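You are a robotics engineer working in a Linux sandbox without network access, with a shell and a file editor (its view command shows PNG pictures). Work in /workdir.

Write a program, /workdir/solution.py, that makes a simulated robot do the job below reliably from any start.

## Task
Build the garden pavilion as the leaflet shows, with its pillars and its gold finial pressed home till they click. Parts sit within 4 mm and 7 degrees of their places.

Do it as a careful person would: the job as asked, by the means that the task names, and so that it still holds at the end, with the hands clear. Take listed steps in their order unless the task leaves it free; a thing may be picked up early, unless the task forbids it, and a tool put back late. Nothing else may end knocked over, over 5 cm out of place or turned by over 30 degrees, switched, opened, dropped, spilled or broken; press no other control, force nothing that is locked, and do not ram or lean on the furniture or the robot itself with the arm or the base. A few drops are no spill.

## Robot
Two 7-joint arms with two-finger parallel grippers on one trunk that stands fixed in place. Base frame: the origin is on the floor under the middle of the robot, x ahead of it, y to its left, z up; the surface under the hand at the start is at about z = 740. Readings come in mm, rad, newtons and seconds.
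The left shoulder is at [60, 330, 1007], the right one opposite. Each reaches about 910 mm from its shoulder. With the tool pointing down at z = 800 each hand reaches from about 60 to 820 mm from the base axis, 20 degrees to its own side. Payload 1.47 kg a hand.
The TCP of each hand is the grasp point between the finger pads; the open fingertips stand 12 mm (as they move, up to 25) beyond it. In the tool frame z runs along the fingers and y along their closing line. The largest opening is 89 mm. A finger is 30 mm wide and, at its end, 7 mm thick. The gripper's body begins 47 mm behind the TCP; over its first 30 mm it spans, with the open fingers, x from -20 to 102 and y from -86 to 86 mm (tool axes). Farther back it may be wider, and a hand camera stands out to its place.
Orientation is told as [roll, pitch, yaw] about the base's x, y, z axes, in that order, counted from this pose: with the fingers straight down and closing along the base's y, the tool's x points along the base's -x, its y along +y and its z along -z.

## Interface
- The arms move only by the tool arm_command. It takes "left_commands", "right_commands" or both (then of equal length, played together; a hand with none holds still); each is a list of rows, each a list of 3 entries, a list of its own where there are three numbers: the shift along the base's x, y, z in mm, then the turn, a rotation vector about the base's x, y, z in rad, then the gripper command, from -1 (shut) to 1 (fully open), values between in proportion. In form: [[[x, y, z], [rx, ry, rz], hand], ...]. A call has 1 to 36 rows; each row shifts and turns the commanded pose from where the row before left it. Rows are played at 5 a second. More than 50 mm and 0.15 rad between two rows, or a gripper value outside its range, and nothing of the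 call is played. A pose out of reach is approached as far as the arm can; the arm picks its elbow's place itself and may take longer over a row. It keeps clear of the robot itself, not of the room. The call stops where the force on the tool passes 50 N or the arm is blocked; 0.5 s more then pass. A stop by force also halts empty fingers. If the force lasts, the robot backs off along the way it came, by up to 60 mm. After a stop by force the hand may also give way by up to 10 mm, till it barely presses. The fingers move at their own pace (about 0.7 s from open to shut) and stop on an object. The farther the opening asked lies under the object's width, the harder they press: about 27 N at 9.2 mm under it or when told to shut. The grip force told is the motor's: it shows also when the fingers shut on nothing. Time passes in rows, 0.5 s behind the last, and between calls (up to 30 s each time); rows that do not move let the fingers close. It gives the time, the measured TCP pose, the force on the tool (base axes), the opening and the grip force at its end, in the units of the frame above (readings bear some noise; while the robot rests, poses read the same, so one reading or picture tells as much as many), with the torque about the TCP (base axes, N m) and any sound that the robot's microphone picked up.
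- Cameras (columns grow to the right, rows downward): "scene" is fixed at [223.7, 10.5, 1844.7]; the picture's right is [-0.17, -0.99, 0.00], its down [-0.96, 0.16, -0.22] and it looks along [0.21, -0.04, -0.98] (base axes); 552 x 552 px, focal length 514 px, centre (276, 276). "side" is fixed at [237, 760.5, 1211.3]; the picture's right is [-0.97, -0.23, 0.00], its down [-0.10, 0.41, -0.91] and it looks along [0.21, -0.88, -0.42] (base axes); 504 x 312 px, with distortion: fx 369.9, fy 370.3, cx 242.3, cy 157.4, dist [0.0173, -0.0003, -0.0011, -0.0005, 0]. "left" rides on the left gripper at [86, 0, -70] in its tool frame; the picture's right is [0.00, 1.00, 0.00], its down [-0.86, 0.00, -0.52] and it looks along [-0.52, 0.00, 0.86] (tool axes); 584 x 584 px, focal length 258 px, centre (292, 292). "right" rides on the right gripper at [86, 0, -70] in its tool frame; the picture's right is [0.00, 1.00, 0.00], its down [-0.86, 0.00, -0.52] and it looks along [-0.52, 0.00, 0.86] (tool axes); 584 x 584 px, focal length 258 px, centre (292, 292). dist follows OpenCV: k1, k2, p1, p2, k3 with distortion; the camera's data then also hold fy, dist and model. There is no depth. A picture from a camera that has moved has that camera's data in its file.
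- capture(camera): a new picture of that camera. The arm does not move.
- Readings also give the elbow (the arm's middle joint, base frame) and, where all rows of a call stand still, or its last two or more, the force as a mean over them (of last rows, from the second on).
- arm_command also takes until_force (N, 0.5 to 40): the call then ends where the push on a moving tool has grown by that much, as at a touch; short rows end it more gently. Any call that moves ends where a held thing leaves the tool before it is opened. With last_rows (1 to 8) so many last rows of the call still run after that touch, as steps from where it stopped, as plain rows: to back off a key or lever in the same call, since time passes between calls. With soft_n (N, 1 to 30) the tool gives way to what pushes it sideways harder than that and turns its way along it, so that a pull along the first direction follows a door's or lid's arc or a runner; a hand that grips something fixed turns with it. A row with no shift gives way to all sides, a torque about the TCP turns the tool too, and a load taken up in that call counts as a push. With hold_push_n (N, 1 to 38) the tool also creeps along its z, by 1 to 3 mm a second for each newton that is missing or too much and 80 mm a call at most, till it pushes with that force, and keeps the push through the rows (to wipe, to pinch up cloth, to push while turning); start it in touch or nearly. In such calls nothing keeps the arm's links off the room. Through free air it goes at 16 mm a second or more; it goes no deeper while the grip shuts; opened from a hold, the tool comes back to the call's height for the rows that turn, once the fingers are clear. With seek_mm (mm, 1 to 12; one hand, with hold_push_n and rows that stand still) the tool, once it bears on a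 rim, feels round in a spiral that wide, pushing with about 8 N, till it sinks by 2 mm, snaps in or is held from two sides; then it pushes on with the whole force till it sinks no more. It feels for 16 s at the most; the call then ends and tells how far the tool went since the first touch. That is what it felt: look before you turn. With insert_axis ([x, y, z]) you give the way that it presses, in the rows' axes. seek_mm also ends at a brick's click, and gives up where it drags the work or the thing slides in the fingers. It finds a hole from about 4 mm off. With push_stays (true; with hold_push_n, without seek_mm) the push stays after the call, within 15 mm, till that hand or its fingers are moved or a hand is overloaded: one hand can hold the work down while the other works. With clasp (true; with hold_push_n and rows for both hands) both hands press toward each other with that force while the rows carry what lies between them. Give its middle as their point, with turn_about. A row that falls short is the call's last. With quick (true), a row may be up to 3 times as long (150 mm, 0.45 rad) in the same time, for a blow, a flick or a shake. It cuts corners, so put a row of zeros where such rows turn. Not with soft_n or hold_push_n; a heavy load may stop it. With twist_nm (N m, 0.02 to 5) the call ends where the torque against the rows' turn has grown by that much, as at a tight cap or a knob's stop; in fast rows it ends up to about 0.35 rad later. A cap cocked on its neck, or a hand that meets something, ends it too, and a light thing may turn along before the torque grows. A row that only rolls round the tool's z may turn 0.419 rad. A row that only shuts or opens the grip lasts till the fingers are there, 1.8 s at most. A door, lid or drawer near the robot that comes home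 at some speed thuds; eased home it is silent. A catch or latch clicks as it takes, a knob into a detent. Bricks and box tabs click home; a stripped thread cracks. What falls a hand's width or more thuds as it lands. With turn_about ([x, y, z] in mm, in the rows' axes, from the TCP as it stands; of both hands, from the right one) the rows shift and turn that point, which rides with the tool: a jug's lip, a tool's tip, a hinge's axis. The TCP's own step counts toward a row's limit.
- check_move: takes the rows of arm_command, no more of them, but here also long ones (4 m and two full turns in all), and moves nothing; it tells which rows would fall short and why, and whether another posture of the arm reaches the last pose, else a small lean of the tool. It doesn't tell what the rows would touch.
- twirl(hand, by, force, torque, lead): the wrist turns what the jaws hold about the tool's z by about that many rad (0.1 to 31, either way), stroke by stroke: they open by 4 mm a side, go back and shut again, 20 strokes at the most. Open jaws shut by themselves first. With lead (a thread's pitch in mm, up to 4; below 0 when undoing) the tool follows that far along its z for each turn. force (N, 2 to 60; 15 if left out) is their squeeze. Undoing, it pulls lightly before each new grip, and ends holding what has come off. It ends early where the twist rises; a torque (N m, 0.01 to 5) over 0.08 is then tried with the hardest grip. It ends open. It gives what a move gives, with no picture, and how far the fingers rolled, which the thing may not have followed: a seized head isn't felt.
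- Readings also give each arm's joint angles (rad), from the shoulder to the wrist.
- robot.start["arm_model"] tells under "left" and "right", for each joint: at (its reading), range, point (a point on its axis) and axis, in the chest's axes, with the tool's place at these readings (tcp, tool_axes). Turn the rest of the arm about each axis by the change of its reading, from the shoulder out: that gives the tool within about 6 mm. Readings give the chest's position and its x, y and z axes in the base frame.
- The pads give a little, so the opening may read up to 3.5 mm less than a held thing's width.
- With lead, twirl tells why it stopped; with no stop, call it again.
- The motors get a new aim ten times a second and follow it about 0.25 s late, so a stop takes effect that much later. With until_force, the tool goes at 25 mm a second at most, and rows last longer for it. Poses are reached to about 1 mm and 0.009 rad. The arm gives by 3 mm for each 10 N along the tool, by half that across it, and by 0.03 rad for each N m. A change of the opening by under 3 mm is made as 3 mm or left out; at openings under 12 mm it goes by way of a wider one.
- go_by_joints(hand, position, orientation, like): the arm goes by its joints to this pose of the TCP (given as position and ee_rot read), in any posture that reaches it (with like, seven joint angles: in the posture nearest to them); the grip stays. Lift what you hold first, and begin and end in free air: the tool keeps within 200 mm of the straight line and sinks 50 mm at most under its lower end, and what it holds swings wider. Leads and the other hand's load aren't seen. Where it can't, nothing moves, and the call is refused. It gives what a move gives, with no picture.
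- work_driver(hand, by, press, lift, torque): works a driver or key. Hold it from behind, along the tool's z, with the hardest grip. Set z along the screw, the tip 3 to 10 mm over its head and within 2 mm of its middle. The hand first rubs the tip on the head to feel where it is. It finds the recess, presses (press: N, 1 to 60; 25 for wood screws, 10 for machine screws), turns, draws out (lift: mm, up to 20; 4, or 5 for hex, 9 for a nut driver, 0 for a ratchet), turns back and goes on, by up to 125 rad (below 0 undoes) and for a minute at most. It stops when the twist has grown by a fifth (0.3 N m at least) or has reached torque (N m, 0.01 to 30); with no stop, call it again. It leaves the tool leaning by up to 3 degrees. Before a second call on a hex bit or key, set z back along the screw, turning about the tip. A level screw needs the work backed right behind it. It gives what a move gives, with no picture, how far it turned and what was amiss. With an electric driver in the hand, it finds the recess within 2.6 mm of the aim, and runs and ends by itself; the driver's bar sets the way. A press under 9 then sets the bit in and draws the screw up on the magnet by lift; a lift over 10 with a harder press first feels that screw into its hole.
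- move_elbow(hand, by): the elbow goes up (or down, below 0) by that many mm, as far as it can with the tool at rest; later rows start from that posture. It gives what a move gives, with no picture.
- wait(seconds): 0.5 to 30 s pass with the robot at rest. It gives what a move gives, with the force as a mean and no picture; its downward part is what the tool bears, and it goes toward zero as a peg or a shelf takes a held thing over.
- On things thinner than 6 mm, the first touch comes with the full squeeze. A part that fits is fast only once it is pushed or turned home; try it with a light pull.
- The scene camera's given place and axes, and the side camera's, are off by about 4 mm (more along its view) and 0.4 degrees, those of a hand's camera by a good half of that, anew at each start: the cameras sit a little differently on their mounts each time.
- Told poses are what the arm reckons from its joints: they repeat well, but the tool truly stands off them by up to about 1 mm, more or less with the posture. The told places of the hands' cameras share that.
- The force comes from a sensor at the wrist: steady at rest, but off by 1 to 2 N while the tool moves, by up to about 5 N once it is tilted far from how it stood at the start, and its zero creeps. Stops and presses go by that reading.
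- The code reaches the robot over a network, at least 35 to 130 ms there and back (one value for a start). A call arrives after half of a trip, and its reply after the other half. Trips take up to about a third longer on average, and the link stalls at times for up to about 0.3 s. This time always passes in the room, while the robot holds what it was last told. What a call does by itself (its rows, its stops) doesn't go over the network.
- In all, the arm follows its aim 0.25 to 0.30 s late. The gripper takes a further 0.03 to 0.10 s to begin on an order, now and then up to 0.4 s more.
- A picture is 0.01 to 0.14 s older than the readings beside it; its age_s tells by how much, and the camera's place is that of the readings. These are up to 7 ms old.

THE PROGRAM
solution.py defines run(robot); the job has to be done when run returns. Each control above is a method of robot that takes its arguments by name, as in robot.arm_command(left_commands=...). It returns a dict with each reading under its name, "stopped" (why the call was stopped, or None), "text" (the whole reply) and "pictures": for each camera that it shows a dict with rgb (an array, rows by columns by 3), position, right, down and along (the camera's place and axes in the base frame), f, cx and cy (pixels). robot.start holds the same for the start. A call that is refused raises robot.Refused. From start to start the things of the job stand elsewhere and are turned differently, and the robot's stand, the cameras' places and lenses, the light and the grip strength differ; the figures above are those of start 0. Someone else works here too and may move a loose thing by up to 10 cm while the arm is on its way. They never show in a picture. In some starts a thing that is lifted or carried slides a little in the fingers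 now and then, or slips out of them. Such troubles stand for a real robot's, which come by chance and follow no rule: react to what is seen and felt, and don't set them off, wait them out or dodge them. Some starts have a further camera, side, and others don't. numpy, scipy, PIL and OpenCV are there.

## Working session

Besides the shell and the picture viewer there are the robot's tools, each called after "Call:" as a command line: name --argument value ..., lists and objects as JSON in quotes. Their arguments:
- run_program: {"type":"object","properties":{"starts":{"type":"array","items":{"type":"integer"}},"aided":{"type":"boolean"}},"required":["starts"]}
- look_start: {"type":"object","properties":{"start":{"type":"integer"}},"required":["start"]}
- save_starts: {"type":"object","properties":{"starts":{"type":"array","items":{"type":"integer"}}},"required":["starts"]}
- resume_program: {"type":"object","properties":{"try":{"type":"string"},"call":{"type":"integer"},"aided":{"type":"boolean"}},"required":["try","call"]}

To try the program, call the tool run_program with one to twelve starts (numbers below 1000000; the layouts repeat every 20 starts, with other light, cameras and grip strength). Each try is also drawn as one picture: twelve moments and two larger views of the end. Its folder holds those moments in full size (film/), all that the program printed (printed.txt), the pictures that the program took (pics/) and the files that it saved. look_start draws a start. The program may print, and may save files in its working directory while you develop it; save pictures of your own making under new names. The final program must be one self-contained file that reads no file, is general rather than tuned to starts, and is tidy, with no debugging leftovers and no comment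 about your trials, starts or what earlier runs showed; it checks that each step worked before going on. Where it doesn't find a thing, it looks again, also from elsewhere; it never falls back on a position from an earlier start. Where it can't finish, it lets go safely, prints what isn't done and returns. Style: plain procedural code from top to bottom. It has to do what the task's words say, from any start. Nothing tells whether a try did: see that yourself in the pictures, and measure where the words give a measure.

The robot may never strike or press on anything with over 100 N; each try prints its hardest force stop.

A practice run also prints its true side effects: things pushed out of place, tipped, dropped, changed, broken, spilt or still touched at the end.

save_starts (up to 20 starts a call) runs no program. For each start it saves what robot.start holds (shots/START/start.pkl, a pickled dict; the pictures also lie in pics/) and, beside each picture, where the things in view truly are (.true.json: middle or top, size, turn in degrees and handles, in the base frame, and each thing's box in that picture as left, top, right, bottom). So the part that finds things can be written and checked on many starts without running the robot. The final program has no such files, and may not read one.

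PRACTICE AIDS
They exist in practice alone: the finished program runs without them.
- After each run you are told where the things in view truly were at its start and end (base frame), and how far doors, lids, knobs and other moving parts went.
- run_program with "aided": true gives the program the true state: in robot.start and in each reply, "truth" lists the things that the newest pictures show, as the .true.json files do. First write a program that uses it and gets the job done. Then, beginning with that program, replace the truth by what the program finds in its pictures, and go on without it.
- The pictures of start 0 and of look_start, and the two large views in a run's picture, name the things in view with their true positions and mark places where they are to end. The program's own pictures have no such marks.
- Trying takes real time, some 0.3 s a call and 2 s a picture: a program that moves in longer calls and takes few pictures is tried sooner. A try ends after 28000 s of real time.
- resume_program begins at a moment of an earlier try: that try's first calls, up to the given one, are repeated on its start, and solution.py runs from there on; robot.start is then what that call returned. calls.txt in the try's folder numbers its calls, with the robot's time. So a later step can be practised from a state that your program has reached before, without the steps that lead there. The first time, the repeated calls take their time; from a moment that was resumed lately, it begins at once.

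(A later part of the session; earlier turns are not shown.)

```bash
cd /workdir && cat src/40_motion.py src/50_survey.py
```

```text
# ---------------------------------------------------------------- moving and looking

WRIST = 76  # how far the wrist's middle lies off the tool's axis
SHORTEST, LONGEST = 210, 640  # how near to its shoulder and how far from it a wrist travels
HEADROOM = 25  # kept between whatever travels and whatever stands
SLANTED = 28 * DEG  # a tool that leans more than this is not moved by the joints, since its wrist might flip over


def new_hand(name, side):
    shoulder = np.add(job.robot.start["chest position"], job.robot.start["arm_model"][name]["point"][0])
    return Record(name=name, side=side, shoulder=shoulder, bias=np.zeros(3), lens=np.eye(4), grip=WIDEST,
                  grey=np.array([156.0, 150.0, 132.0]), load=None, load_pose=None, parked=False)


def listen(reply):
    job.clicked |= any(sound in str(reply.get("heard")) for sound in ("snap", "click"))
    return reply


def keep(reply):
    """Takes over the readings of a reply."""
    for hand in job.hands:
        hand.told, angles, hand.force, hand.moment, hand.joints, hand.opening = (
            np.array(reply[f"{hand.name}_{key}"], float)
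            for key in ("position", "ee_rot", "contact_force", "moment", "joint angles", "opening"))
        hand.pose = frame(hand.told + hand.bias, Rotation.from_euler("xyz", angles).as_rotvec()) @ DOWN
    return listen(reply)


def narrowest(width):
    """The least that the opening reads while the pads hold this width."""
    return max(width - 4.5, 1.5)


def check_load(hand):
    """Notices if the load is gone, or has slipped so far that the fingers only hold its thin end."""
    part = hand.load
    if part and hand.opening < narrowest(hand.width):
        if hand.opening > narrowest(0):
            overlap = fingertip(hand.width) - apply(hand.load_pose, part.kind.points)[:, 2].min()
            hand.load_pose = hand.gripped_pose = raised(hand.load_pose, 0.7 * overlap)
            hand.width = float(hand.opening)
            raise Trouble(f"the {part.name} slipped in the fingers")
        let_go(hand)
        lose(part)
        raise Trouble(f"the {part.name} slipped out of the fingers")


def play(hand, poses, start=None, **options):
    """Takes the tool through the poses, one a row, and lets it settle. Returns the last reply."""
    grip = float(np.clip(2 * hand.grip / WIDEST - 1, -1, 1))
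    poses = [hand.pose if start is None else start, *poses, poses[-1]]
    rows = [[(b[:3, 3] - a[:3, 3]).tolist(), turn_between(a, b).tolist(), grip] for a, b in zip(poses, poses[1:])]
    for first in range(0, len(rows), 36):
        reply = keep(job.robot.arm_command(**{f"{hand.name}_commands": rows[first:first + 36]}, **options))
        dev_call(hand, reply, poses[min(first + 36, len(rows))], len(rows[first:first + 36]), options)  #DEV
        if reply["stopped"]:
            break
    hand.command = hand.pose if reply["stopped"] else placed(
        poses[-1] @ inv(poses[0]) @ hand.command, hand.command[:3, 3] + poses[-1][:3, 3] - poses[0][:3, 3])
    check_load(hand)
    return reply


def line(start, end, step):
    """Poses from the start (left out) to the end, at most step mm apart."""
    shift, turn = end[:3, 3] - start[:3, 3], turn_between(start, end)
    n = int(max(norm(shift) / step, norm(turn) / 0.14)) + 1
    return [placed(frame(turn=turn * k / n) @ start, start[:3, 3] + shift * k / n) for k in range(1, n + 1)]


def slide(hand, pose, step=10):
    return play(hand, line(hand.pose, pose, step))


def feel(hand, pose, step=4, force=4):
    """Goes toward the pose till something is touched. Tells whether it was."""
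    stopped = play(hand, line(hand.pose, pose, step), until_force=force)["stopped"]
    if "blocked" in str(stopped):
        slide(hand, raised(hand.pose, 50))
        raise Trouble(f"the {hand.name} arm met something")
    return bool(stopped)


def set_grip(hand, opening):
    hand.grip = min(opening, WIDEST)
    play(hand, [hand.pose])


def flange(poses):
    return poses[..., :3, 3] - 247 * poses[..., :3, 2]


def stretch(hand, poses):
    """How far the wrist is from the shoulder when the tool has these poses."""
    arm = flange(poses) - hand.shoulder
    along = (arm * poses[..., :3, 2]).sum(-1)
    return np.hypot(along, np.sqrt((arm ** 2).sum(-1) - along ** 2) - WRIST)


def slant(poses):
    return np.arccos(np.clip(-poses[..., 2, 2], -1, 1))


def outward(hand, poses):
    return heading((poses[..., :3, 3] - hand.shoulder).T).T


def swing(hand, poses):
    """How far the wrist is rolled from its middle, where the camera faces the shoulder."""
    return wrap(heading(poses[..., :3, 1].T).T + PI / 2 - outward(hand, poses))


def present_swing(hand):
    rolled = hand.side * hand.joints[6]
    return rolled + wrap(swing(hand, hand.pose) - rolled)


def within_reach(hand, pose):
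    while stretch(hand, pose) > LONGEST:
        pose = shifted(pose, -2 * bearing(outward(hand, pose)))
    while norm((flange(pose) - hand.shoulder)[:2]) < SHORTEST:
        pose = shifted(pose, 2 * bearing(outward(hand, pose)))
    return pose


def safe_heights(hand, poses):
    """For each pose, the height at which the hand and its load clear the known parts."""
    tops = ndimage.maximum_filter(height_map(standing_points(hand.load), job.bench + 15), 5) + HEADROOM
    body = skin(fingers(hand.grip) + fingers(hand.opening) + PALM + [CAMERA_BODY], 12)
    if hand.load:
        body = np.vstack([body, apply(hand.load_pose, hand.load.kind.points)])
    bodies = [apply(pose, body) for pose in poses]
    return np.array([pose[2, 3] + (tops[cells(points)] - points[:, 2]).max() for pose, points in zip(poses, bodies)])


def hop(hand, pose, roll):
    """A short way by the joints, with the elbow upright. Long ways by rows let it wander to the joints' stops."""
    if max(slant(hand.pose), slant(pose)) > SLANTED:
        return slide(hand, pose, 40)
    like = [-hand.side * outward(hand, pose), 0, 0, 2, 0, 1.3, hand.side * roll]
    angles = Rotation.from_matrix((pose @ DOWN)[:3, :3]).as_euler("xyz")
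    before = hand.joints  #DEV
    try:
        reply = keep(job.robot.go_by_joints(hand=hand.name, position=(pose[:3, 3] - hand.bias).tolist(),
                                            orientation=angles.tolist(), like=np.array(like).tolist()))
    except job.robot.Refused:
        DEV.calls += 1; note("REFUSED", __import__("sys").exc_info()[1])  #DEV
        return slide(hand, pose, 40)
    dev_call(hand, reply, pose, 0, dev_sag(hand, before))  #DEV
    hand.command = hand.pose
    check_load(hand)
    return reply


def cross(hand, goal):
    """Goes up, over all that is in the way, and down toward the goal as far as there is headroom."""
    def check(reply, pose):
        if reply["stopped"] or norm(hand.pose[:3, 3] - pose[:3, 3]) > 12 or norm(turn_between(hand.pose, pose)) > 0.08:
            raise Trouble(f"the {hand.name} hand did not arrive")

    start, goal = hand.pose, within_reach(hand, goal)
    rolls = present_swing(hand), swing(hand, goal)
    spin = rolls[1] + outward(hand, goal) - rolls[0] - outward(hand, start)
    tilt, shift = turn_between(start, yawed(-spin) @ goal), goal[:3, 3] - start[:3, 3]
    n = int(max(norm(shift[:2]) / 170, abs(spin) / 2, norm(tilt) / 0.6)) + 1
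    path = [placed(yawed(u * spin) @ frame(turn=u * tilt) @ start, start[:3, 3] + u * shift)
            for u in np.linspace(0, 1, 12 * n + 1)]
    safe = safe_heights(hand, path)
    heights = np.maximum(np.linspace(start[2, 3], goal[2, 3], n + 1), ndimage.maximum_filter1d(safe, 25)[::12])
    corners = [within_reach(hand, raised(pose, z - pose[2, 3])) for pose, z in zip(path[::12], heights)]
    end = within_reach(hand, raised(goal, max(0, safe[-1] - goal[2, 3])))
    if heights[0] > start[2, 3] + 3:
        check(slide(hand, corners[0], 20), corners[0])
    for corner, roll in zip(corners[1:], np.linspace(*rolls, n + 1)[1:]):
        check(hop(hand, corner, roll), corner)
    if heights[-1] > end[2, 3] + 3:
        check(slide(hand, end, 30), end)


def pointing(hand, spot, roll=0, tilt=0):
    """The tool at the spot, pointing down, with this swing of the wrist; a tilt lifts the camera."""
    return yawed(heading(spot - hand.shoulder) + roll + PI, spot) @ DOWN @ frame(turn=(0, tilt, 0))


def fly(hand, goal):
    """Crosses to the goal; a slanted tool makes all but short ways upright."""
    if norm(turn_between(hand.pose, goal)) > 0.3 or norm((goal - hand.pose)[:2, 3]) > 150:
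        for pose in (hand.pose, goal):
            if slant(pose) > SLANTED:
                cross(hand, pointing(hand, pose[:3, 3], swing(hand, pose)))
    cross(hand, goal)


def park(hand):
    if not hand.parked:
        fly(hand, pointing(hand, np.array([330, 540 * hand.side, job.bench + 290])))
        hand.parked = True


def travel(hand, goal):
    for other in job.hands:
        if other is not hand:
            park(other)
    hand.parked = False
    fly(hand, goal)


def look(hand):
    """A new view from the hand's camera. It also tells the hand's pose more finely than the readings."""
    picture = listen(job.robot.capture(camera=hand.name))["pictures"][hand.name]
    told = np.eye(4)
    told[:3] = np.column_stack([picture[key] for key in ("right", "down", "along", "position")])
    told[:3, :3] = Rotation.from_matrix(told[:3, :3]).as_matrix()
    DEV.track.append((DEV.calls, hand.name, hand.command, hand.pose, told @ inv(MOUNT), hand.told))  #DEV
    hand.pose = told @ inv(MOUNT)
    hand.bias = hand.pose[:3, 3] - hand.told
    rgb = np.asarray(picture["rgb"], np.uint8)
    view = Record(hand=hand, tool=hand.pose, camera=told @ hand.lens, f=picture["f"], rgb=rgb,
                  centre=np.array([picture["cx"], picture["cy"]]) - 0.5, light=(rgb.astype(np.float32) / 255) ** 2.2,
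                  maps={}, free=None, opening=hand.opening, load=hand.load, load_pose=hand.load_pose)
    dev_view(view)  #DEV
    return view


# ---------------------------------------------------------------- finding the terrace and the parts


def look_round(hand, centre, height=270, radius=140, tilts=(0, 0, 0, 0), aside=0):
    """Views of a spot on the bench from all sides, one for each tilt, by turns to its left and right."""
    points = standing_points()
    height = max(height, points[norm((points - centre)[:, :2], axis=1) < 150, 2].max(initial=0) - job.bench + 130)
    centre = np.array([centre[0], centre[1], job.bench + height])
    rolls = np.linspace(1, -1, len(tilts)) * np.copysign(130 * DEG, present_swing(hand))
    views = []
    for roll, tilt in zip(rolls, tilts):
        pose = pointing(hand, centre, roll, tilt)
        eye = centre + (radius - height * np.tan(tilt)) * bearing(heading(pose[:3, 0])) + aside * pose[:3, 1]
        aside = -aside
        travel(hand, placed(pose, eye - pose[:3, :3] @ MOUNT[:3, 3]))
        views.append(look(hand))
    return views


def hand_for(spot):
    """The hand that gets to a spot most easily."""
    hands = [hand for hand in job.hands if spot[1] * hand.side > -120]
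    return min(hands, key=lambda hand: max(stretch(hand, pointing(hand, spot)), 560) + hand.parked)


def building():
    """The terrace and what is built on it, as (part, pose)."""
    return [(part, part.pose) for part in job.parts if part.built]


def move_building(pose):
    motion = pose @ inv(job.terrace.pose)
    for part, _ in building():
        part.pose = motion @ part.pose


def find_building(hand):
    """Looks over the bench till it sees the terrace, or the large roof once that hides it."""
    mark = next((part for part, _ in building() if part.name == "large roof"), job.terrace)
    for aside in (0, 200, -200):
        spot = mark.pose[:3, 3] + (0, aside, 0)
        views = look_round(hand, spot, 380, 150)
        known, job.parts = job.parts, [part for part in job.parts if not part.built]
        rough = [max(rivals, key=lambda rival: rival[1]) for rivals in
                 guesses([mark.name], views, spot, 320, 0 if mark is job.terrace else 200)]
        job.parts, tried = known, []
        for (guess, _), quarter in product(sorted(rough, key=lambda entry: -entry[1])[:4], range(4)):
            there = yawed(heading(guess.pose[:3, 0]) + quarter * PI / 2, [*guess.pose[:2, 3], mark.pose[2, 3]])
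            group = [(part, there @ inv(mark.pose) @ pose) for part, pose in building()]
            share = np.mean([fit(group, [view], (4, 4, 2, 0.003, 0.003, 0.03))[1] for view in views[::2]])
            note("  terrace?", share, group[0][1][:3, 3], heading(group[0][1][:3, 0]) / DEG)  #DEV
            if share > 0.55:
                tried.append((share, group[0][1]))
        if tried:
            return move_building(max(tried, key=lambda entry: entry[0])[1])
    raise Trouble(f"the {mark.name} is not to be seen")


def adjust_lens(hand, views, doubt):
    """Corrects the camera's mount and the terrace's pose so that the views agree. Returns what is left, in pixels."""
    def misfit(x):
        points = apply(terrace.pose @ yawed(x[9], x[6:9]), marks)
        errors = [project(Record(camera=view.camera @ frame(x[:3], x[3:6]), f=view.f, centre=view.centre), points)
                  - pixels for view, pixels in seen]
        return np.r_[np.ravel(errors), 0.1 * x[:3], 50 * x[3:6]]

    terrace, marks = job.terrace, np.array([(a * 60, b * 60, DECK) for a, b in CORNERS])
    fits = [(view, *fit([(terrace, terrace.pose)], [view], doubt)) for view in views]
    least = max(0.5, *(share - 0.15 for _, _, share in fits))
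    seen = [(view, project(view, apply(pose, marks))) for view, pose, share in fits if share > least]
    x = least_squares(misfit, np.zeros(10), x_scale="jac").x
    note("calibrated", hand.name, x[:3], x[3:6] * 1000, x[6:9], np.array([f[2] for f in fits]), misfit(x).std())  #DEV
    left = misfit(x).std() if len(seen) > 4 else np.inf
    hand.lens, terrace.pose = hand.lens @ frame(x[:3], x[3:6]), terrace.pose @ yawed(x[9], x[6:9])
    for view in views:
        view.camera = view.camera @ frame(x[:3], x[3:6])
    return left


def calibrate(hand):
    """Finds how the hand's camera truly sits on its mount and how it renders the terrace's grey."""
    views = look_round(hand, job.terrace.pose[:3, 3], 240, 70, np.array([0, 25, 0, 0, 25, 0]) * DEG, 80)
    adjust_lens(hand, views, (4, 4, 5, 0.006, 0.006, 0.015))
    if adjust_lens(hand, views, (2, 2, 2, 0.004, 0.004, 0.008)) > 0.6:
        raise Trouble(f"the {hand.name} camera's views of the terrace disagree")
    job.bench = job.terrace.pose[2, 3]
    floor = apply(job.terrace.pose, skin([box(35, 35, (DECK, DECK))], 8))
    hand.grey = np.median(np.vstack([sample(view.rgb, project(view, floor)[None])[0] for view in views]), axis=0)


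def loose(name):
    return [part for part in job.parts if part.name == name and not part.built]


def wanted(name):
    """How many places for this kind of part are still empty."""
    return sum(place.name == name and not place.part for place in job.places)


def forget(part):
    job.parts = [other for other in job.parts if other is not part]


def lose(part):
    """Forgets a part, and notes where to look for it first."""
    forget(part)
    job.last_seen[part.name] = middle_of(part)


def survey(hand, spot, strayed=False):
    """Looks round a spot, checks the loose parts known there and finds the missing ones."""
    views = look_round(hand, spot)
    for part in job.parts:
        if not part.built and norm((middle_of(part) - spot)[:2]) < 200:
            part.pose, part.share = fit([(part, part.pose)], views, (1.5, 1.5, 1, 0.01, 0.01, 0.02))
            if not part.share > 0.55:
                note("gone", part.name, part.share)  #DEV
                lose(part)
    find([name for name in KIT if len(loose(name)) < wanted(name)], views, spot, strayed)
    for name in KIT:
        for part in sorted(loose(name), key=lambda part: -part.share)[wanted(name):]:
            forget(part)


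def search(name):
    """Looks for missing parts of this kind, first where one was last seen and then all over the bench."""
    spots = [job.last_seen[name]] if name in job.last_seen else []
    spots += [job.terrace.pose[:3, 3] + (x, y, 0) for x in (0, -120) for y in (290, -290, 0, 540, -480)]
    for spot in spots:
        if sum(part.share > 0.72 or not part.strayed for part in loose(name)) < wanted(name):
            note("search", name, spot)  #DEV
            survey(hand_for(spot), spot, strayed=True)
    if not loose(name):
        job.setbacks += 5
        raise Trouble(f"no {name} is to be seen")


def next_places():
    """The empty places of the leaflet's next step."""
    empty = [place for place in job.places if not place.part]
    return [place for place in empty if place.name == empty[0].name]


def check_place(place, views):
    """Counts a place as filled if the views show its part in it."""
    goal = goal_of(place)
    part = new_part(place.name, goal)
    part.pose, share = fit([(part, goal)], views, (1, 1, 1, 0.004, 0.004, 0.015))
    off, turned = norm(middle_of(part) - apply(goal, part.kind.middle)), norm(turn_between(goal, part.pose))
    note("check", part.name, share, colour_share(part, part.pose, views), middle_of(part) - apply(goal, part.kind.middle), turned / DEG)  #DEV
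    shows = share > 0.55 and share + colour_share(part, part.pose, views) > 1.1
    if shows and off < 3 + 2 * (place.name in SHOULDERS) and turned < 4 * DEG:
        part.built, place.part = True, part
        job.parts.append(part)


def inspect():
    """Follows the building if it has been moved, and checks which places are filled."""
    for again in (False, True):
        hand = hand_for(job.terrace.pose[:3, 3])
        if again:
            find_building(hand)
        views = look_round(hand, job.terrace.pose[:3, 3])
        pose, share = fit(building(), views, (4, 4, 1, 0.002, 0.002, 0.04))
        note("NOTE inspect", share, pose[:3, 3] - job.terrace.pose[:3, 3], turn_between(job.terrace.pose, pose) / DEG)  #DEV
        if share > 0.55:
            break
    else:
        raise Trouble("the pavilion does not look as it should")
    move_building(pose)
    for place in job.places:
        if place.part and not place.clicked:
            share = fit([(place.part, place.part.pose)], views, (0.5, 0.5, 0.5, 0.004, 0.004, 0.004))[1]
            note("  inspected", place.name, share, colour_share(place.part, place.part.pose, views), "NOTE" * bool(share < 0.5))  #DEV
            if share < 0.4 and colour_share(place.part, place.part.pose, views) < 1.1 - 2 * share:
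                lose(place.part)
                place.part = None
    for place in next_places():
        check_place(place, views)


def bare_spots(part, rest, views):
    """Poses from which a part settles in this rest on even wood near the terrace, and a cost for each.

    Its top is to point away from the terrace, where the hand has room to take it again.
    """
    corner = np.array([job.depth[0] - 100, middle_of(part)[1] - 300, job.bench + 3])
    size = [int((np.ptp(job.depth) + 200) / VOXEL), int(600 / VOXEL), 1]
    even = ndimage.minimum_filter(carve("even", views, corner, size)[0].T, 11, mode="constant")
    ground, poses, costs = height_map(standing_points(part), 0), [], []
    spots = job.random.uniform((job.depth[0], corner[1] + 100, -PI), (job.depth[1], corner[1] + 500, PI), (2000, 3))
    for (x, y, yaw), slack in product(spots, (0, part.kind.slack)):
        pose = yawed(yaw, (x, y, 0)) @ frame(turn=(rest + slack, 0, 0)) @ frame(-part.kind.middle)
        poses.append(raised(pose, job.bench + TRAY - apply(pose, part.kind.points)[:, 2].min()))
        points, away = apply(pose, part.kind.inside), (pose - job.terrace.pose)[:2, 3]
        unevenness = 1 - even[tuple(((points - corner)[:, :2] / VOXEL).astype(int).T)].min()
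        costs.append(30 * (unevenness + ground[cells(points)].any()) + norm(away) / 200
                     + 3 * bool(rest) * (1 - pose[1, 2] * np.sign(away[1])))
    best = np.argsort(costs)[:200]
    return np.array(poses)[best], np.array(costs)[best]
```

```bash
cd /workdir && cat src/60_plan.py src/80_main.py
```

```text
# ---------------------------------------------------------------- planning

PLAY = 10  # the fingers open this much wider than a part, where there is room


def leaflet():
    """The places of the parts, in the terrace's frame and in the leaflet's order, each with what bears it."""
    def place(name, x, y, z, yaw=0, on=()):
        return Record(name=name, pose=yawed(yaw, (x, y, z)), on=list(on), part=None, clicked=False, presses=0)

    table = place("table", 0, 0, DECK)
    pillars = {(a, b): place("pillar", a * BAY, b * BAY, DECK) for a, b in CORNERS}
    railings = [place("railing", BAY, 0, DECK, PI / 2)] + [place("railing", 0, b * BAY, DECK) for b in SIDES]
    capitals = [place("capital", a * BAY, b * BAY, 109, on=[pillars[a, b]]) for a, b in CORNERS]
    blue = [place("blue beam", 0, b * BAY, 121, on=[pillars[a, b] for a in SIDES]) for b in SIDES]
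    green = [place("green beam", a * BAY, 0, 132, PI / 2, [pillars[a, b] for b in SIDES]) for a in SIDES]
    large = place("large roof", 0, 0, 124, on=blue + green)
    storey = place("window storey", 0, 0, 174.4, on=[large])
    small = place("small roof", 0, 0, 195.4, on=[storey])
    finial = place("finial", 0, 0, 248.4, on=[small])
    return [table, *pillars.values(), *railings, *capitals, *blue, *green, large, storey, small, finial]


def goal_of(place):
    """Where a place truly is, given where the parts that bear it stand."""
    if not place.on:
        return job.terrace.pose @ place.pose
    mouth = KIT[place.name].gates[-1][0] * UP
    poses = [under.part.pose @ inv(under.pose) @ place.pose for under in place.on]
    goal = job.terrace.pose @ place.pose
    if KIT[place.on[0].name].folds:
        goal = goal @ yawed(np.mean([turn_between(goal, pose)[2] for pose in poses]))
    return placed(goal, np.mean([apply(pose, mouth) for pose in poses], axis=0)) @ frame(-mouth)


def likenesses(kind):
    """The turns that leave a part looking the same."""
    turns = [yawed(a) for a in np.linspace(0, 2 * PI, kind.folds or 24, endpoint=False)]
    flip = frame(kind.middle, (PI, 0, 0)) @ frame(-kind.middle)
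    return np.array(turns + [flip @ turn for turn in turns if kind.flips])


def holds(grips):
    """Yields the ways to use the grips: the tool's pose in the part's frame, the width between the fingers and a cost.

    A shy hold has the part nearer to the end of the pads, or to one of their corners.
    """
    for way in grips:
        for along, tilt in product({0, way.span, -way.span}, np.arange(-180, 180, 7.5) * DEG):
            pose = frame((along, 0, way.height), way.turn) @ DOWN @ frame(turn=(0, tilt, 0))
            for shy, corner in [(0, 0), *product((0.2, 0.4, 0.6, 0.7, 0.8, 0.9, 1), (0, 1, -1))]:
                pad = np.array([14 * corner * shy, 0, fingertip(way.width) - way.depth * (1 - shy)])
                yield pose @ frame(-pad), way.width, bool(along) + shy * (5 + abs(corner)) + 8 * max(shy - 0.4, 0)


def strain(hand, poses, rise):
    """How awkward these poses of the tool are for an arm that also has to rise from them.

    The hand never leans far toward the back of the bench, where the leaflet stands, or toward a shoulder close by.
    """
    far, roll, tilt = stretch(hand, poses + frame(rise * UP) - np.eye(4)), np.abs(swing(hand, poses)), slant(poses)
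    near = np.min([norm((flange(poses) - each.shoulder)[..., :2], axis=-1) for each in job.hands], axis=0)
    cost = 4 * ramp(far, 580, LONGEST) ** 2 + 3 * ramp(roll, 0, 140 * DEG) ** 4 + 0.1 * roll
    cost += tilt / (10 * DEG) * np.where(poses[..., 2, 0] < -0.1, 3, 1) + 10 * np.abs(poses[..., 2, 1])
    possible = (far < LONGEST) & (roll < 140 * DEG) & (tilt < np.where(near > 240, 63, 17) * DEG)
    return np.where(possible & (poses[..., 0, 2] > -0.3), cost, np.inf)


def grounding(poses, width, floor):
    """A cost for these poses of the tool: endless where the hand would touch the floor, else nothing."""
    def lowest(shapes):
        mids, halves = (np.array([shape[key] for shape in shapes]).T for key in ("mid", "half"))
        return poses[:, 2, 3] + (poses[:, 2, :3] @ mids - np.abs(poses[:, 2, :3]) @ halves).min(1)

    return np.where((lowest(PALM + [CAMERA_BODY]) > job.bench + 14) & (lowest(fingers(width)) > floor + 1), 0, np.inf)


def forearm_clears(hand, pose, obstacles):
    """Whether the forearm keeps off the obstacles, even with the elbow somewhat low."""
    inward = np.cross(np.cross(pose[:3, 2], hand.shoulder - flange(pose)), pose[:3, 2])
    wrist = flange(pose) + WRIST * inward / norm(inward)
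    forearm = (hand.shoulder - wrist) / 2 + 0.3 * np.sqrt(max(LONGEST ** 2 - stretch(hand, pose) ** 2, 0)) * UP
    along = np.clip((obstacles - wrist) @ forearm / (forearm @ forearm), 0, 1)
    return norm(obstacles - wrist - np.outer(along, forearm), axis=1).min() > 95


def crowding(hand, pose, width, obstacles, plays):
    """A cost for how near the open hand comes to the obstacles, and the first of the plays at which it clears them."""
    local = apply(inv(pose), obstacles)
    local = local[(local[:, 2] < 40) & (np.abs(local[:, :2]).max(1) < 120)]
    for play in plays:
        gap = gap_to(fingers(min(width + play, WIDEST)) + PALM + [CAMERA_BODY], local).min(initial=99)
        if gap > 0.15 * play and forearm_clears(hand, pose, obstacles[::7]):
            return PLAY - play + 4 * ramp(gap, 10, 2) ** 2, play
    return np.inf, 0


def standing_pose(part):
    """The part's pose, with a lean taken out that is too slight to be true."""
    return levelled(part.pose, part.kind.grips[0].height * UP) if lean(part.pose) < 2 * DEG else part.pose


def plan(part, grips, goals, goal_costs):
    """The best way to take a part to one of the goals.

    Tells its cost, the hand, its hold, width and play, and the part's pose at the start and at the goal.
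    """
    def rise(pose):
        points = apply(pose, kind.points)
        beside = obstacles[gap_to(kind.solids, apply(inv(pose), obstacles * (1, 1, 0) + points[:, 2].mean() * UP)) < 12]
        return max(beside[:, 2].max(initial=0) - points[:, 2].min(), 10) + HEADROOM

    def cheapest(poses, costs, floor, plays, limit):
        costs, chosen = costs + grounding(poses @ hold, width, floor), {}
        while (k := costs.argmin()) not in chosen and costs[k] < limit:
            more, chosen[k] = crowding(hand, poses[k] @ hold, width, obstacles, plays)
            costs[k] += more
        return k, costs[k], chosen.get(k)

    kind, obstacles, turns = part.kind, np.vstack([standing_points(part), *part.bumps]), likenesses(part.kind)
    starts, ends = standing_pose(part) @ turns, np.concatenate([goal @ turns for goal in goals])
    rises = rise(starts[0]), rise(ends[0])
    floors = [min(apply(pose, kind.points)[:, 2].min(), job.bench + TRAY + 2) for pose in (starts[0], ends[0])]
    ways = [way for way in holds(grips) if max((poses[:, 2] @ way[0][:, 2]).min() for poses in (starts, ends)) < -0.45]
    best = Record(cost=np.inf)
    for hand in sorted(job.hands, key=lambda hand: hand.parked) if ways else ():
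        whim = 0.6 * hand.parked + job.random.uniform(0, max(job.setbacks - 2, 0), len(turns))
        taking = strain(hand, np.array([starts @ way[0] for way in ways]), rises[0]) + whim + [[way[2]] for way in ways]
        for (hold, width, _), first in sorted(zip(ways, taking), key=lambda entry: entry[1].min()):
            if first.min() >= best.cost:
                break
            start, cost, play = cheapest(starts, first, floors[0], (PLAY, 6, 3), best.cost)
            if cost < best.cost:
                second = strain(hand, ends @ hold, rises[1]) + np.repeat(goal_costs, len(turns))
                end, more, _ = cheapest(ends, second, floors[1], (PLAY,), best.cost - cost)
                if cost + more < best.cost:
                    turn = turns[end % len(turns)]
                    best = Record(cost=cost + more, hand=hand, hold=turn @ hold, width=width, play=play,
                                  start=starts[start] @ inv(turn), goal=goals[end // len(turns)])
    return best


# ---------------------------------------------------------------- the job

PATIENCE = 20  # setbacks in a row after which the job is given up


def begin(robot):
    job.robot, job.random, job.places, job.clicked, job.setbacks = robot, np.random.default_rng(0), leaflet(), False, 0
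    job.hands = new_hand("right", -1), new_hand("left", 1)
    keep(robot.start)
    for hand in job.hands:
        hand.command = hand.pose
    job.bench = 740.0
    job.terrace = new_part("terrace", frame((480, -60, job.bench)))
    job.terrace.built, job.parts, job.last_seen = True, [job.terrace], {}


def get_ready():
    """Finds the terrace, calibrates both cameras on it and finds the parts on either side of it."""
    find_building(job.hands[0])
    for hand in job.hands:
        calibrate(hand)
        survey(hand, job.terrace.pose[:3, 3] + (-30, 295 * hand.side, 0))
    ahead = [middle_of(part)[0] for part in job.parts]
    job.depth = min(ahead), max(ahead)
    for place in job.places:
        search(place.name)


def next_move():
    """A part for the leaflet's next step, its place and the way there. Strayed parts and hard places come first."""
    places = next_places()
    search(places[0].name)
    parts = loose(places[0].name)
    strayed = [part for part in parts if part.strayed][:1]
    moves = [min(((part, place, plan(part, part.kind.grips[:1], [goal_of(place)], [0])) for part in strayed or parts),
                 key=lambda move: move[2].cost) for place in places]
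    return (min if strayed else max)(moves, key=lambda move: move[2].cost)


def add_part():
    part, place, way = next_move()
    toppled = abs(part.pose[2, 2]) < 0.9 and part.name != "pillar"
    if toppled or way.cost == np.inf or len(part.bumps) > 2:
        job.setbacks += 1
        set_up(part)
    else:
        note("=====", place.name, way.hand.name, way.cost, dev_way(way))  #DEV
        pick_up(part, way)
        put_in(way.hand, place)
        if part.strayed or place.name == "green beam" and not wanted(place.name):
            inspect()
        job.setbacks = 0


def unpressed():
    return [place for place in job.places if place.part and place.name in SHOULDERS and not place.clicked]


def build():
    """Takes stock, then builds on from whatever stands."""
    for hand in job.hands:
        if hand.load:
            set_down(hand, hand.load.pose)
    if not hasattr(job, "depth"):
        get_ready()
    elif job.setbacks:
        inspect()
    while job.setbacks < PATIENCE:
        dev_checkpoint()  #DEV
        to_press = [place for place in unpressed() if place.presses < 2]
        if to_press:
            press_shoulder(to_press[0])
        elif next_places():
            add_part()
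        else:
            inspect()
            if not next_places():
                return


def finish():
    """Lets go of whatever is held, takes the hands away and tells what is not done."""
    for hand in job.hands:
        try:
            if hand.load:
                feel(hand, raised(hand.pose, job.bench - hand.pose[2, 3]), force=3)
                let_go(hand)
            park(hand)
        except (Trouble, job.robot.Refused) as trouble:
            print(f"While clearing the {hand.name} hand: {trouble}")
    undone = [f"{wanted(name)} x {name} not built in" for name in KIT if wanted(name)]
    undone += [f"a {place.name} was pressed but not heard to click" for place in unpressed()]
    print("Not done: " + "; ".join(undone) if undone else "The pavilion is built.")


def run(robot):
    begin(robot)
    for _ in range(5 * PATIENCE):
        try:
            build()
            break
        except (Trouble, robot.Refused) as trouble:
            print(f"Setback: {trouble}")
            note("TROUBLE", trouble)  #DEV
            job.setbacks += 1
            dev_checkpoint()  #DEV
            if job.setbacks > PATIENCE:
                break
    finish()
```

```bash
cd /workdir && cat src/70_handle.py; cat dev/t_false.py dev/t_cand.py dev/x_rail.py dev/ed.py
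```

```text
# ---------------------------------------------------------------- taking and putting


def overhead(pose):
    """The pose with the same axes from which the camera looks straight at where the fingers would be."""
    return pose @ frame((-78, 0, -60))


def along_pads(pose):
    """The steepest way up in the plane of the pads."""
    return UP - pose[2, 1] * pose[:3, 1]


def feel_out(hand, part, grasp):
    """Notes an unknown obstacle beside a part. A light press tells which finger stands on it."""
    touch, force, moment = hand.pose, hand.force, hand.moment
    play(hand, [raised(touch, -2)])
    side = np.cross(hand.force - force, hand.moment - moment) @ touch[:3, 1]
    note("NOTE bump", side, hand.force - force, hand.moment - moment, touch[:3, 1], (touch - grasp)[2, 3])  #DEV
    tips = [(x, s * (hand.opening / 2 + 6.5), fingertip(hand.opening))
            for x in (-12, 0, 12) for s in SIDES if s * side > -0.15]
    part.bumps.append(np.vstack([apply(raised(touch, -by), tips) for by in np.arange(0, (touch - grasp)[2, 3] + 4, 4)]))
    withdraw(hand)


def away_from_terrace(part):
    return bearing(heading(middle_of(part) - job.terrace.pose[:3, 3]))


def lift_clear(hand, part):
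    """Lifts a part a little, and draws it out from under the building's beams and eaves if it lies there."""
    slide(hand, raised(hand.pose, 16), 4)
    upper = [apply(place.part.pose, place.part.kind.points) for place in job.places if place.part and place.on]
    tops = ndimage.maximum_filter(height_map(np.vstack(upper + [UP]), 0), 3)
    points, out = apply(part.pose, part.kind.points), np.zeros(3)
    while np.any(tops[cells(points + out)] > points[:, 2] + 35):
        out += 10 * away_from_terrace(part)
    if out.any():
        note("NOTE out", out)  #DEV
        feel(hand, shifted(hand.pose, out), force=3)


def pick_up(part, way):
    """Measures the part afresh, grips it and lifts it clear."""
    hand, part.pose, views = way.hand, way.start, []
    set_grip(hand, way.width + way.play)
    for vantage, doubt in ((overhead, (2, 2, 0.7, 0.01, 0.01, 0.02)), (np.copy, (0.5, 0.5, 1, 0.01, 0.01, 0.01))):
        travel(hand, vantage(standing_pose(part) @ way.hold))
        views.append(look(hand))
        pose, _ = fit([(part, part.pose)], views, doubt)
        pose, _ = fit([(part, pose)], views[-1:], (1, 1, 0.1, 0.001, 0.001, 0.01))
        share, colour = seen_at(part, pose, views[-1]), colour_share(part, pose, views[-1:])
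        note("pick look", part.name, share, colour, pose[:3, 3], pose[:3, 3] - part.pose[:3, 3], lean(pose) / DEG)  #DEV
        if share + colour < 1.1:
            lose(part)
            raise Trouble(f"the {part.name} is no longer where it was")
        part.pose = pose
    grasp = standing_pose(part) @ way.hold
    above = shifted(grasp, (hand.pose[2, 3] - grasp[2, 3] - 12) * along_pads(grasp))
    if (feel(hand, above) or feel(hand, grasp)) and hand.pose[2, 3] > grasp[2, 3] + 2.5:
        feel_out(hand, part, grasp)
        raise Trouble(f"the fingers met something on their way to the {part.name}")
    set_grip(hand, 0)
    if not narrowest(way.width) < hand.opening < way.width + 2.5:
        set_grip(hand, max(way.width, hand.opening) + way.play)
        raise Trouble(f"the fingers did not get hold of the {part.name}")
    held = inv(hand.pose) @ standing_pose(part)
    hand.load, hand.width, hand.load_pose, hand.gripped_pose = part, way.width, held, held
    measure_load(hand, look(hand))  #DEV
    lift_clear(hand, part)


def measure_load(hand, view):
    """Finds how the load sits in the fingers, also if it has slid or been turned by a touch."""
    def shown(pose):
        return np.nan_to_num(seen_at(hand.load, pose, view, (0.15, 1)))

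    def fitted(pose, *doubts):
        for doubt in doubts:
            pose = fit([(hand.load, pose)], [view], doubt, view.tool)[0]
        return pose

    firm, sliding = (0.4, 1, 0.8, 0.012, 0.006, 0.02), (4, 0.3, 4, 0.003, 0.002, 0.003)
    turning = (2.5, 0.3, 2, 0.003, 0.08, 0.003)
    held = fitted(view.tool @ hand.gripped_pose, firm)
    slid = fitted(max((shifted(held, by * view.tool[:3, 2]) for by in np.arange(-16, 20, 0.6)), key=shown), firm)
    poses = [held, slid, fitted(held, sliding, firm), fitted(held, turning), fitted(slid, turning)]
    shares = np.array([shown(pose) for pose in poses])
    best = np.argmax(shares - (0, 0.07, 0.14, 0.2, 0.24))
    d = lambda T: np.r_[apply(inv(view.tool) @ T, hand.load.kind.middle) - apply(hand.gripped_pose, hand.load.kind.middle), turn_between(hand.gripped_pose, inv(view.tool) @ T) / DEG]  #DEV
    note("  load", shares, d(poses[best]), "SLID" * bool(best and abs(d(poses[best])).max() > 1.5))  #DEV
    if shares[best] > 0.45:
        hand.load_pose = view.load_pose = inv(view.tool) @ poses[best]
        hand.gripped_pose = hand.load_pose if best else hand.gripped_pose


def sight(hand, place, views):
    """Adds a view, and measures the load, the building and the parts that bear the place, as far as they show."""
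    view = look(hand)
    if hand.load:
        measure_load(hand, view)
    views[1:] = [view]
    if len(visible_edges(view, building())[0]) < 150:
        return
    pose, share = fit(building(), [view], (2, 2, 1, 0.002, 0.002, 0.008))
    note("  building", share, pose[:3, 3] - job.terrace.pose[:3, 3], turn_between(job.terrace.pose, pose) * 1000, len(visible_edges(view, building())[0]))  #DEV
    if share < 0.45:
        raise Trouble("the pavilion is not where it was")
    motion = pose @ inv(job.terrace.pose)
    move_building(pose)
    for earlier in views[:-1]:
        earlier.camera, earlier.tool = motion @ earlier.camera, motion @ earlier.tool
    for under in place.on if hand.load else ():
        part = under.part
        before = part.pose  #DEV
        part.pose, share = fit([(part, part.pose)], views, (0.3, 0.3, 0.05, 0.002, 0.002, 0.004))
        note("  under", part.name, share, part.pose[:3, 3] - before[:3, 3], (inv(job.terrace.pose) @ part.pose)[:3, 3], lean(part.pose) / DEG)  #DEV


def aim(hand, place, height):
    """The tool's pose that has the load so high above its place."""
    return raised(goal_of(place), height) @ inv(hand.load_pose) @ frame((*hand.nudge, 0))


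def offset(hand, place):
    """How high the load is above its place, how far it is aside in the tool's axes, and how far turned."""
    load, goal = hand.pose @ hand.load_pose, aim(hand, place, 0) @ hand.load_pose
    shift = load[:3, 3] - goal[:3, 3]
    return shift[2], shift[:2] @ hand.pose[:2, :2], turn_between(load, goal)[2] * bool(hand.load.kind.folds)


def line_up(hand, place, gate, room, views):
    """Brings the load just above a gate. The arm only takes small corrections along with a longer step."""
    for _ in range(6):
        sight(hand, place, views)
        height, aside, turn = offset(hand, place)
        note(" line up", height - gate, aside, turn * 1000)  #DEV
        if np.hypot(norm(aside / np.minimum(room, 1.2)), turn / 0.02) < 0.6 and height < gate + 14:
            return
        if height < gate + 6:
            slide(hand, aim(hand, place, gate + 15))
            height = gate + 15
        feel(hand, aim(hand, place, min(gate + 12, height - 3.5)), 2 if height < gate + 20 else 4)
    if norm(offset(hand, place)[1]) > 4:
        raise Trouble(f"the {hand.name} hand does not get to the {place.name}'s place")


def sink(hand, place, height, force):
    """Lowers the load straight down to a height above its place, or till it is held up. Returns its height."""
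    start = raised(hand.pose, -1)
    end = raised(hand.pose, height - offset(hand, place)[0])
    play(hand, [start] + line(start, end, 1.3), until_force=force)
    note(" lowered", hand.nudge, force, *offset(hand, place)[:2], hand.force)  #DEV
    return offset(hand, place)[0]


def thread(hand, place, gate, room, stop, views):
    """Lowers the load through a gate. Where it catches, it is lifted and tried where the gap most likely is.

    A catch above the gate tells that the load hangs lower in the fingers than it seems to.
    """
    spots = np.stack(np.meshgrid(*[np.linspace(-4, 4, 41)] * 2, indexing="ij"), -1)
    through, proven, sag, catches, touches = max(stop, 0) + 3.3, hand.nudge, 0, [], []
    for _ in range(14):
        odds = np.exp(-norm(spots / (0.6, 0.4), axis=-1))
        for spot, height in catches:
            odds *= 1 - 0.85 * (height > through + sag) * np.exp(-norm((spots - spot) / room, axis=-1) ** 3)
        likeliest = ndimage.gaussian_filter(odds, 3 * np.minimum(room, 1), mode="constant").argmax()
        hand.nudge = proven + spots.reshape(-1, 2)[likeliest]
        line_up(hand, place, gate + sag, room, views)
        first_touch = height = sink(hand, place, stop, 3)
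        for force in (6, 10) if height < gate + sag - 5 else (4,) if height > gate + sag + 2.5 else ():
            if height > through + sag and not job.clicked:
                height = sink(hand, place, stop, force)
        if height < -4.5:
            raise Trouble(f"nothing bears the {place.name}")
        if height < through + sag or job.clicked:
            return
        sunk = first_touch - height
        sight(hand, place, views)
        height, aside, _ = offset(hand, place)
        catches.append((hand.nudge - proven + aside, height))
        touches += [height, height + sunk]
        sag = max(sorted(touches)[-2] - gate - 1, 0)
        slide(hand, raised(hand.pose, max(gate + sag - height, 0) + 8), 4)
    raise Trouble(f"the {place.name} does not go into its place")


def press_home(hand):
    """Presses straight down, step by step, till a click is heard, then eases off."""
    start, relaxed = hand.pose, hand.command
    for _ in range(14):
        if job.clicked or hand.force[2] > 34 or start[2, 3] - hand.pose[2, 3] > 4:
            break
        if play(hand, [raised(start, hand.pose[2, 3] - start[2, 3] - 2)])["stopped"]:
            break
    note("pressed", job.clicked, hand.force, start[2, 3] - hand.pose[2, 3])  #DEV
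    play(hand, line(hand.command, raised(relaxed, hand.pose[2, 3] - start[2, 3]), 6), hand.command)


def press_shoulder(place):
    """Presses the part in the place home with the fingertips on its shoulder, where they cannot slide."""
    opening, height = SHOULDERS[place.name]
    hand = hand_for(apply(goal_of(place), (height + 80) * UP))

    def over(by):
        return pointing(hand, apply(goal_of(place), (height + fingertip(opening) + by) * UP))

    job.clicked, views = False, []
    for pose in (overhead(over(30)), over(30)):
        travel(hand, pose)
        sight(hand, place, views)
    set_grip(hand, opening + PLAY)
    feel(hand, over(12))
    set_grip(hand, opening)
    if not feel(hand, over(-5), 1.3, 3) or norm((hand.pose - over(1))[:3, 3]) > 5:
        raise Trouble(f"the fingertips did not come down on the {place.name}")
    press_home(hand)
    place.clicked, place.presses = job.clicked, place.presses + 1
    set_grip(hand, opening + PLAY)
    withdraw(hand)


def withdraw(hand):
    """Draws the fingers back along their pads, then up."""
    back = shifted(hand.pose, 10 * along_pads(hand.pose))
    clear = raised(back, max(safe_heights(hand, [back])[0] - back[2, 3], 0))
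    play(hand, line(hand.pose, back, 10) + line(back, clear, 10))


def let_go(hand):
    part = hand.load
    part.pose, part.bumps, hand.load = hand.pose @ hand.load_pose, [], None
    set_grip(hand, hand.width + PLAY)
    withdraw(hand)


def set_down(hand, pose):
    """Sets the load down by feel. Where it is held up, as on the rim of its holder, it is tried a little aside."""
    travel(hand, pose @ inv(hand.load_pose))
    measure_load(hand, look(hand))
    heights = []
    for attempt in range(12):
        goal = shifted(pose @ inv(hand.load_pose), job.random.normal(size=3) * (0.5, 0.5, 0) * bool(attempt))
        feel(hand, raised(goal, 18))
        feel(hand, raised(goal, -14), 2, 3)
        heights.append(hand.pose[2, 3] - goal[2, 3])
        note("NOTE set down", heights[-1])  #DEV
        if heights[-1] > 30:
            pose = shifted(pose, 20 * away_from_terrace(hand.load))
            travel(hand, pose @ inv(hand.load_pose))
        elif heights[-1] < 4 or attempt > 4 and heights[-1] < min(heights) + 1.5:
            break
    let_go(hand)


def drag(part):
    """Draws a part a little toward the open, with the shut fingertips on its top."""
    def room(way):
        gaps = [gap_to(part.kind.solids, apply(inv(shifted(part.pose, u * way)), obstacles)).min() for u in (0.3, 1)]
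        return min(*gaps, 15) + job.random.uniform(0, 3)

    obstacles, top = standing_points(part), middle_of(part)
    top[2] = apply(part.pose, part.kind.points)[:, 2].max()
    hand = hand_for(top)
    pose = pointing(hand, top + fingertip(0) * UP, wrap(heading(part.pose[:, 0]) - heading(top - hand.shoulder), PI))
    if top[2] < job.bench + 42:
        travel(hand, pose)
        set_grip(hand, 0)
        if feel(hand, raised(pose, -8), 2, 3) and hand.pose[2, 3] < pose[2, 3] + 2:
            start, way = raised(hand.pose, -1.3), max((30 * bearing(k * PI / 8) for k in range(16)), key=room)
            play(hand, [start] + line(start, shifted(start, way), 2), until_force=10)
            note("NOTE drag", way, hand.pose[:3, 3] - pose[:3, 3], hand.force)  #DEV
        withdraw(hand)


def set_up(part):
    """Takes a part that cannot be built in as it lies to a bare spot, and turns it upright as far as the hand can."""
    views = look_round(hand_for(middle_of(part)), middle_of(part))
    for rest in part.kind.rests[part.name == "pillar":] if len(part.bumps) < 3 else ():
        way = plan(part, part.kind.grips, *bare_spots(part, rest, views))
        if way.cost < np.inf:
            note("===== set up", part.name, way.hand.name, way.cost, rest / DEG, lean(way.goal) / DEG, way.width, way.play, way.goal[:3, 3], dev_way(way))  #DEV
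            pick_up(part, way)
            set_down(way.hand, way.goal)
            return lose(part)
    if part.strayed:
        drag(part)
    lose(part)
    raise Trouble(f"the fingers cannot get at the {part.name}")


def put_in(hand, place):
    """Takes the load to its place, lowers it in, presses it home if it clicks, and checks that it is there."""
    part, views, hand.nudge, job.clicked = hand.load, [], np.zeros(2), False
    gates = part.kind.gates
    hover = gates[0][0] + HEADROOM
    dev_fault(hand, place, 0)  #DEV
    travel(hand, overhead(aim(hand, place, hover)))
    sight(hand, place, views)
    travel(hand, aim(hand, place, hover))
    dev_fault(hand, place, 1)  #DEV
    for (gate, *room), stop in zip(gates, [next_gate[0] + 12 for next_gate in gates[1:]] + [-6]):
        thread(hand, place, gate, room, stop, views)
    if part.name in SHOULDERS:
        press_home(hand)
        if job.clicked:
            part.built, place.part, place.clicked = True, part, True
            hand.load_pose = inv(hand.pose) @ goal_of(place)
    let_go(hand)
    if not place.clicked:
        views = []
        try:
            sight(hand, place, views)
            travel(hand, overhead(raised(hand.pose, -30)))
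            sight(hand, place, views)
        finally:
            lose(part)
        check_place(place, views)
    if not place.part:
        raise Trouble(f"the {place.name} does not sit in its place")


from dev.load import *
import re
R=[]
def stand_out(p,T,V):
    num=[]
    for v in V:
        _,px,n=visible_edges(v,[(p,T)])
        if len(px)>5:
            o,s,c=edge_profiles(v,px,n,5); c=np.sqrt(np.minimum(c,.2))
            num.append(np.c_[c[:,abs(o)<.6].max(1),c[:,abs(o)<.6].mean(1),c[:,abs(o)>2].mean(1)])
    m=np.vstack(num).mean(0);return m[0],m[1]-m[2]
for run in sys.argv[1:]:
  for d in sorted(glob.glob(f'runs/{int(run):03d}_start*')):
    n=run+'.'+d.split('start')[1];D=load(n);log=open(d+'/log.txt').read()
    looks=[(int(m[1]),m[2],float(m[3])+float(m[4]),np.array(m[5].split(),float)) for m in re.finditer(r'\[(\d+)\] pick look ([a-z ]+) ([0-9.]+) ([0-9.]+) \[([^]]*)\]',log)]
    for m in re.finditer(r'\[(\d+)\] found ([a-z ]+) ([0-9.]+) \[([^]]*)\] (\d+) NOTE',log):
        c=int(m[1]);pos=np.array(m[4].split(),float)
        k=[k for k,F in enumerate(D['fits']) if F['call']==c and norm(F['result'][:3,3]-pos)<.02][0]
        F,g,V=refit_setup(D,k);g=moved(g,F['result']);p,T=g[0]
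        P=apply(T,p.kind.points);low=P[:,2].min()-job.bench
        ok=any(l[0]>c and l[1]==m[2] and l[2]>1.35 and norm(l[3]-pos)<8 for l in looks)
        good=sum(len(visible_edges(v,g)[0])>30 and seen_at(p,T,v)+colour_share(p,T,[v])>1.1 for v in V)
        R.append((n,c,m[2],ok,F['share'],colour_share(p,T,V),*stand_out(p,T,V),sum(len(visible_edges(v,g)[0])>30 for v in V),good,int(m[5]),round(low),pos.round()))
pickle.dump(R,open('/tmp/finds.pkl','wb'))
# t_cand RUN.START:CALL:x ... : the views of the find at that call whose x is nearest
from dev.load import *
ims=[];Ds={}
for a in sys.argv[1:]:
    run,c,x=a.split(':');D=Ds[run]=Ds.get(run) or load(run)
    k=min((k for k,F in enumerate(D['fits']) if F['call']==int(c)),key=lambda k:abs(D['fits'][k]['result'][0,3]-float(x)))
    F,g,V=refit_setup(D,k);g=moved(g,F['result'])
    ims+=[draw(v,g,250,60) for v in V]
save(ims,4)
DEV.rng = None; DEV.due = {}; DEV.drops = 0
_check_load, _add_part = check_load, add_part
def check_load(hand):
    part = hand.load
    if part and part.name == 'railing' and not part.strayed and DEV.drops < 3:
        if DEV.rng is None: DEV.rng = np.random.default_rng(int(abs(job.terrace.pose[0, 3]) * 1000) + DEV.calls)
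        due = DEV.due.setdefault(id(part), [part, int(DEV.rng.integers(3, 12))])
        due[1] -= 1
        if due[1] == 0:
            DEV.drops += 1
            note('NOTE dropping', (inv(job.terrace.pose) @ hand.pose @ hand.load_pose)[:3, 3].round())
            hand.load = None
            set_grip(hand, hand.width + 4); set_grip(hand, 0); hand.load = part
    _check_load(hand)
def add_part():
    if next_places()[0].name == 'capital':
        job.setbacks = 99
    else: _add_part()
import glob
def sub(f,a,b):
    f=glob.glob(f'/workdir/src/{f}*.py')[0];s=open(f).read(); assert s.count(a)>=1,(f,a); open(f,'w').write(s.replace(a,b))
def fn(f,name,text):
    """replace top-level def name"""
    import re
    f=glob.glob(f'/workdir/src/{f}*.py')[0];s=open(f).read();a=s.index(f'\ndef {name}(')+1
    m=re.search(r'\n\n\n(?=\S|\Z)',s[a:]);b=a+m.end() if m else len(s)
    open(f,'w').write(s[:a]+(text.strip('\n')+'\n\n\n' if text else '')+s[b:])
```

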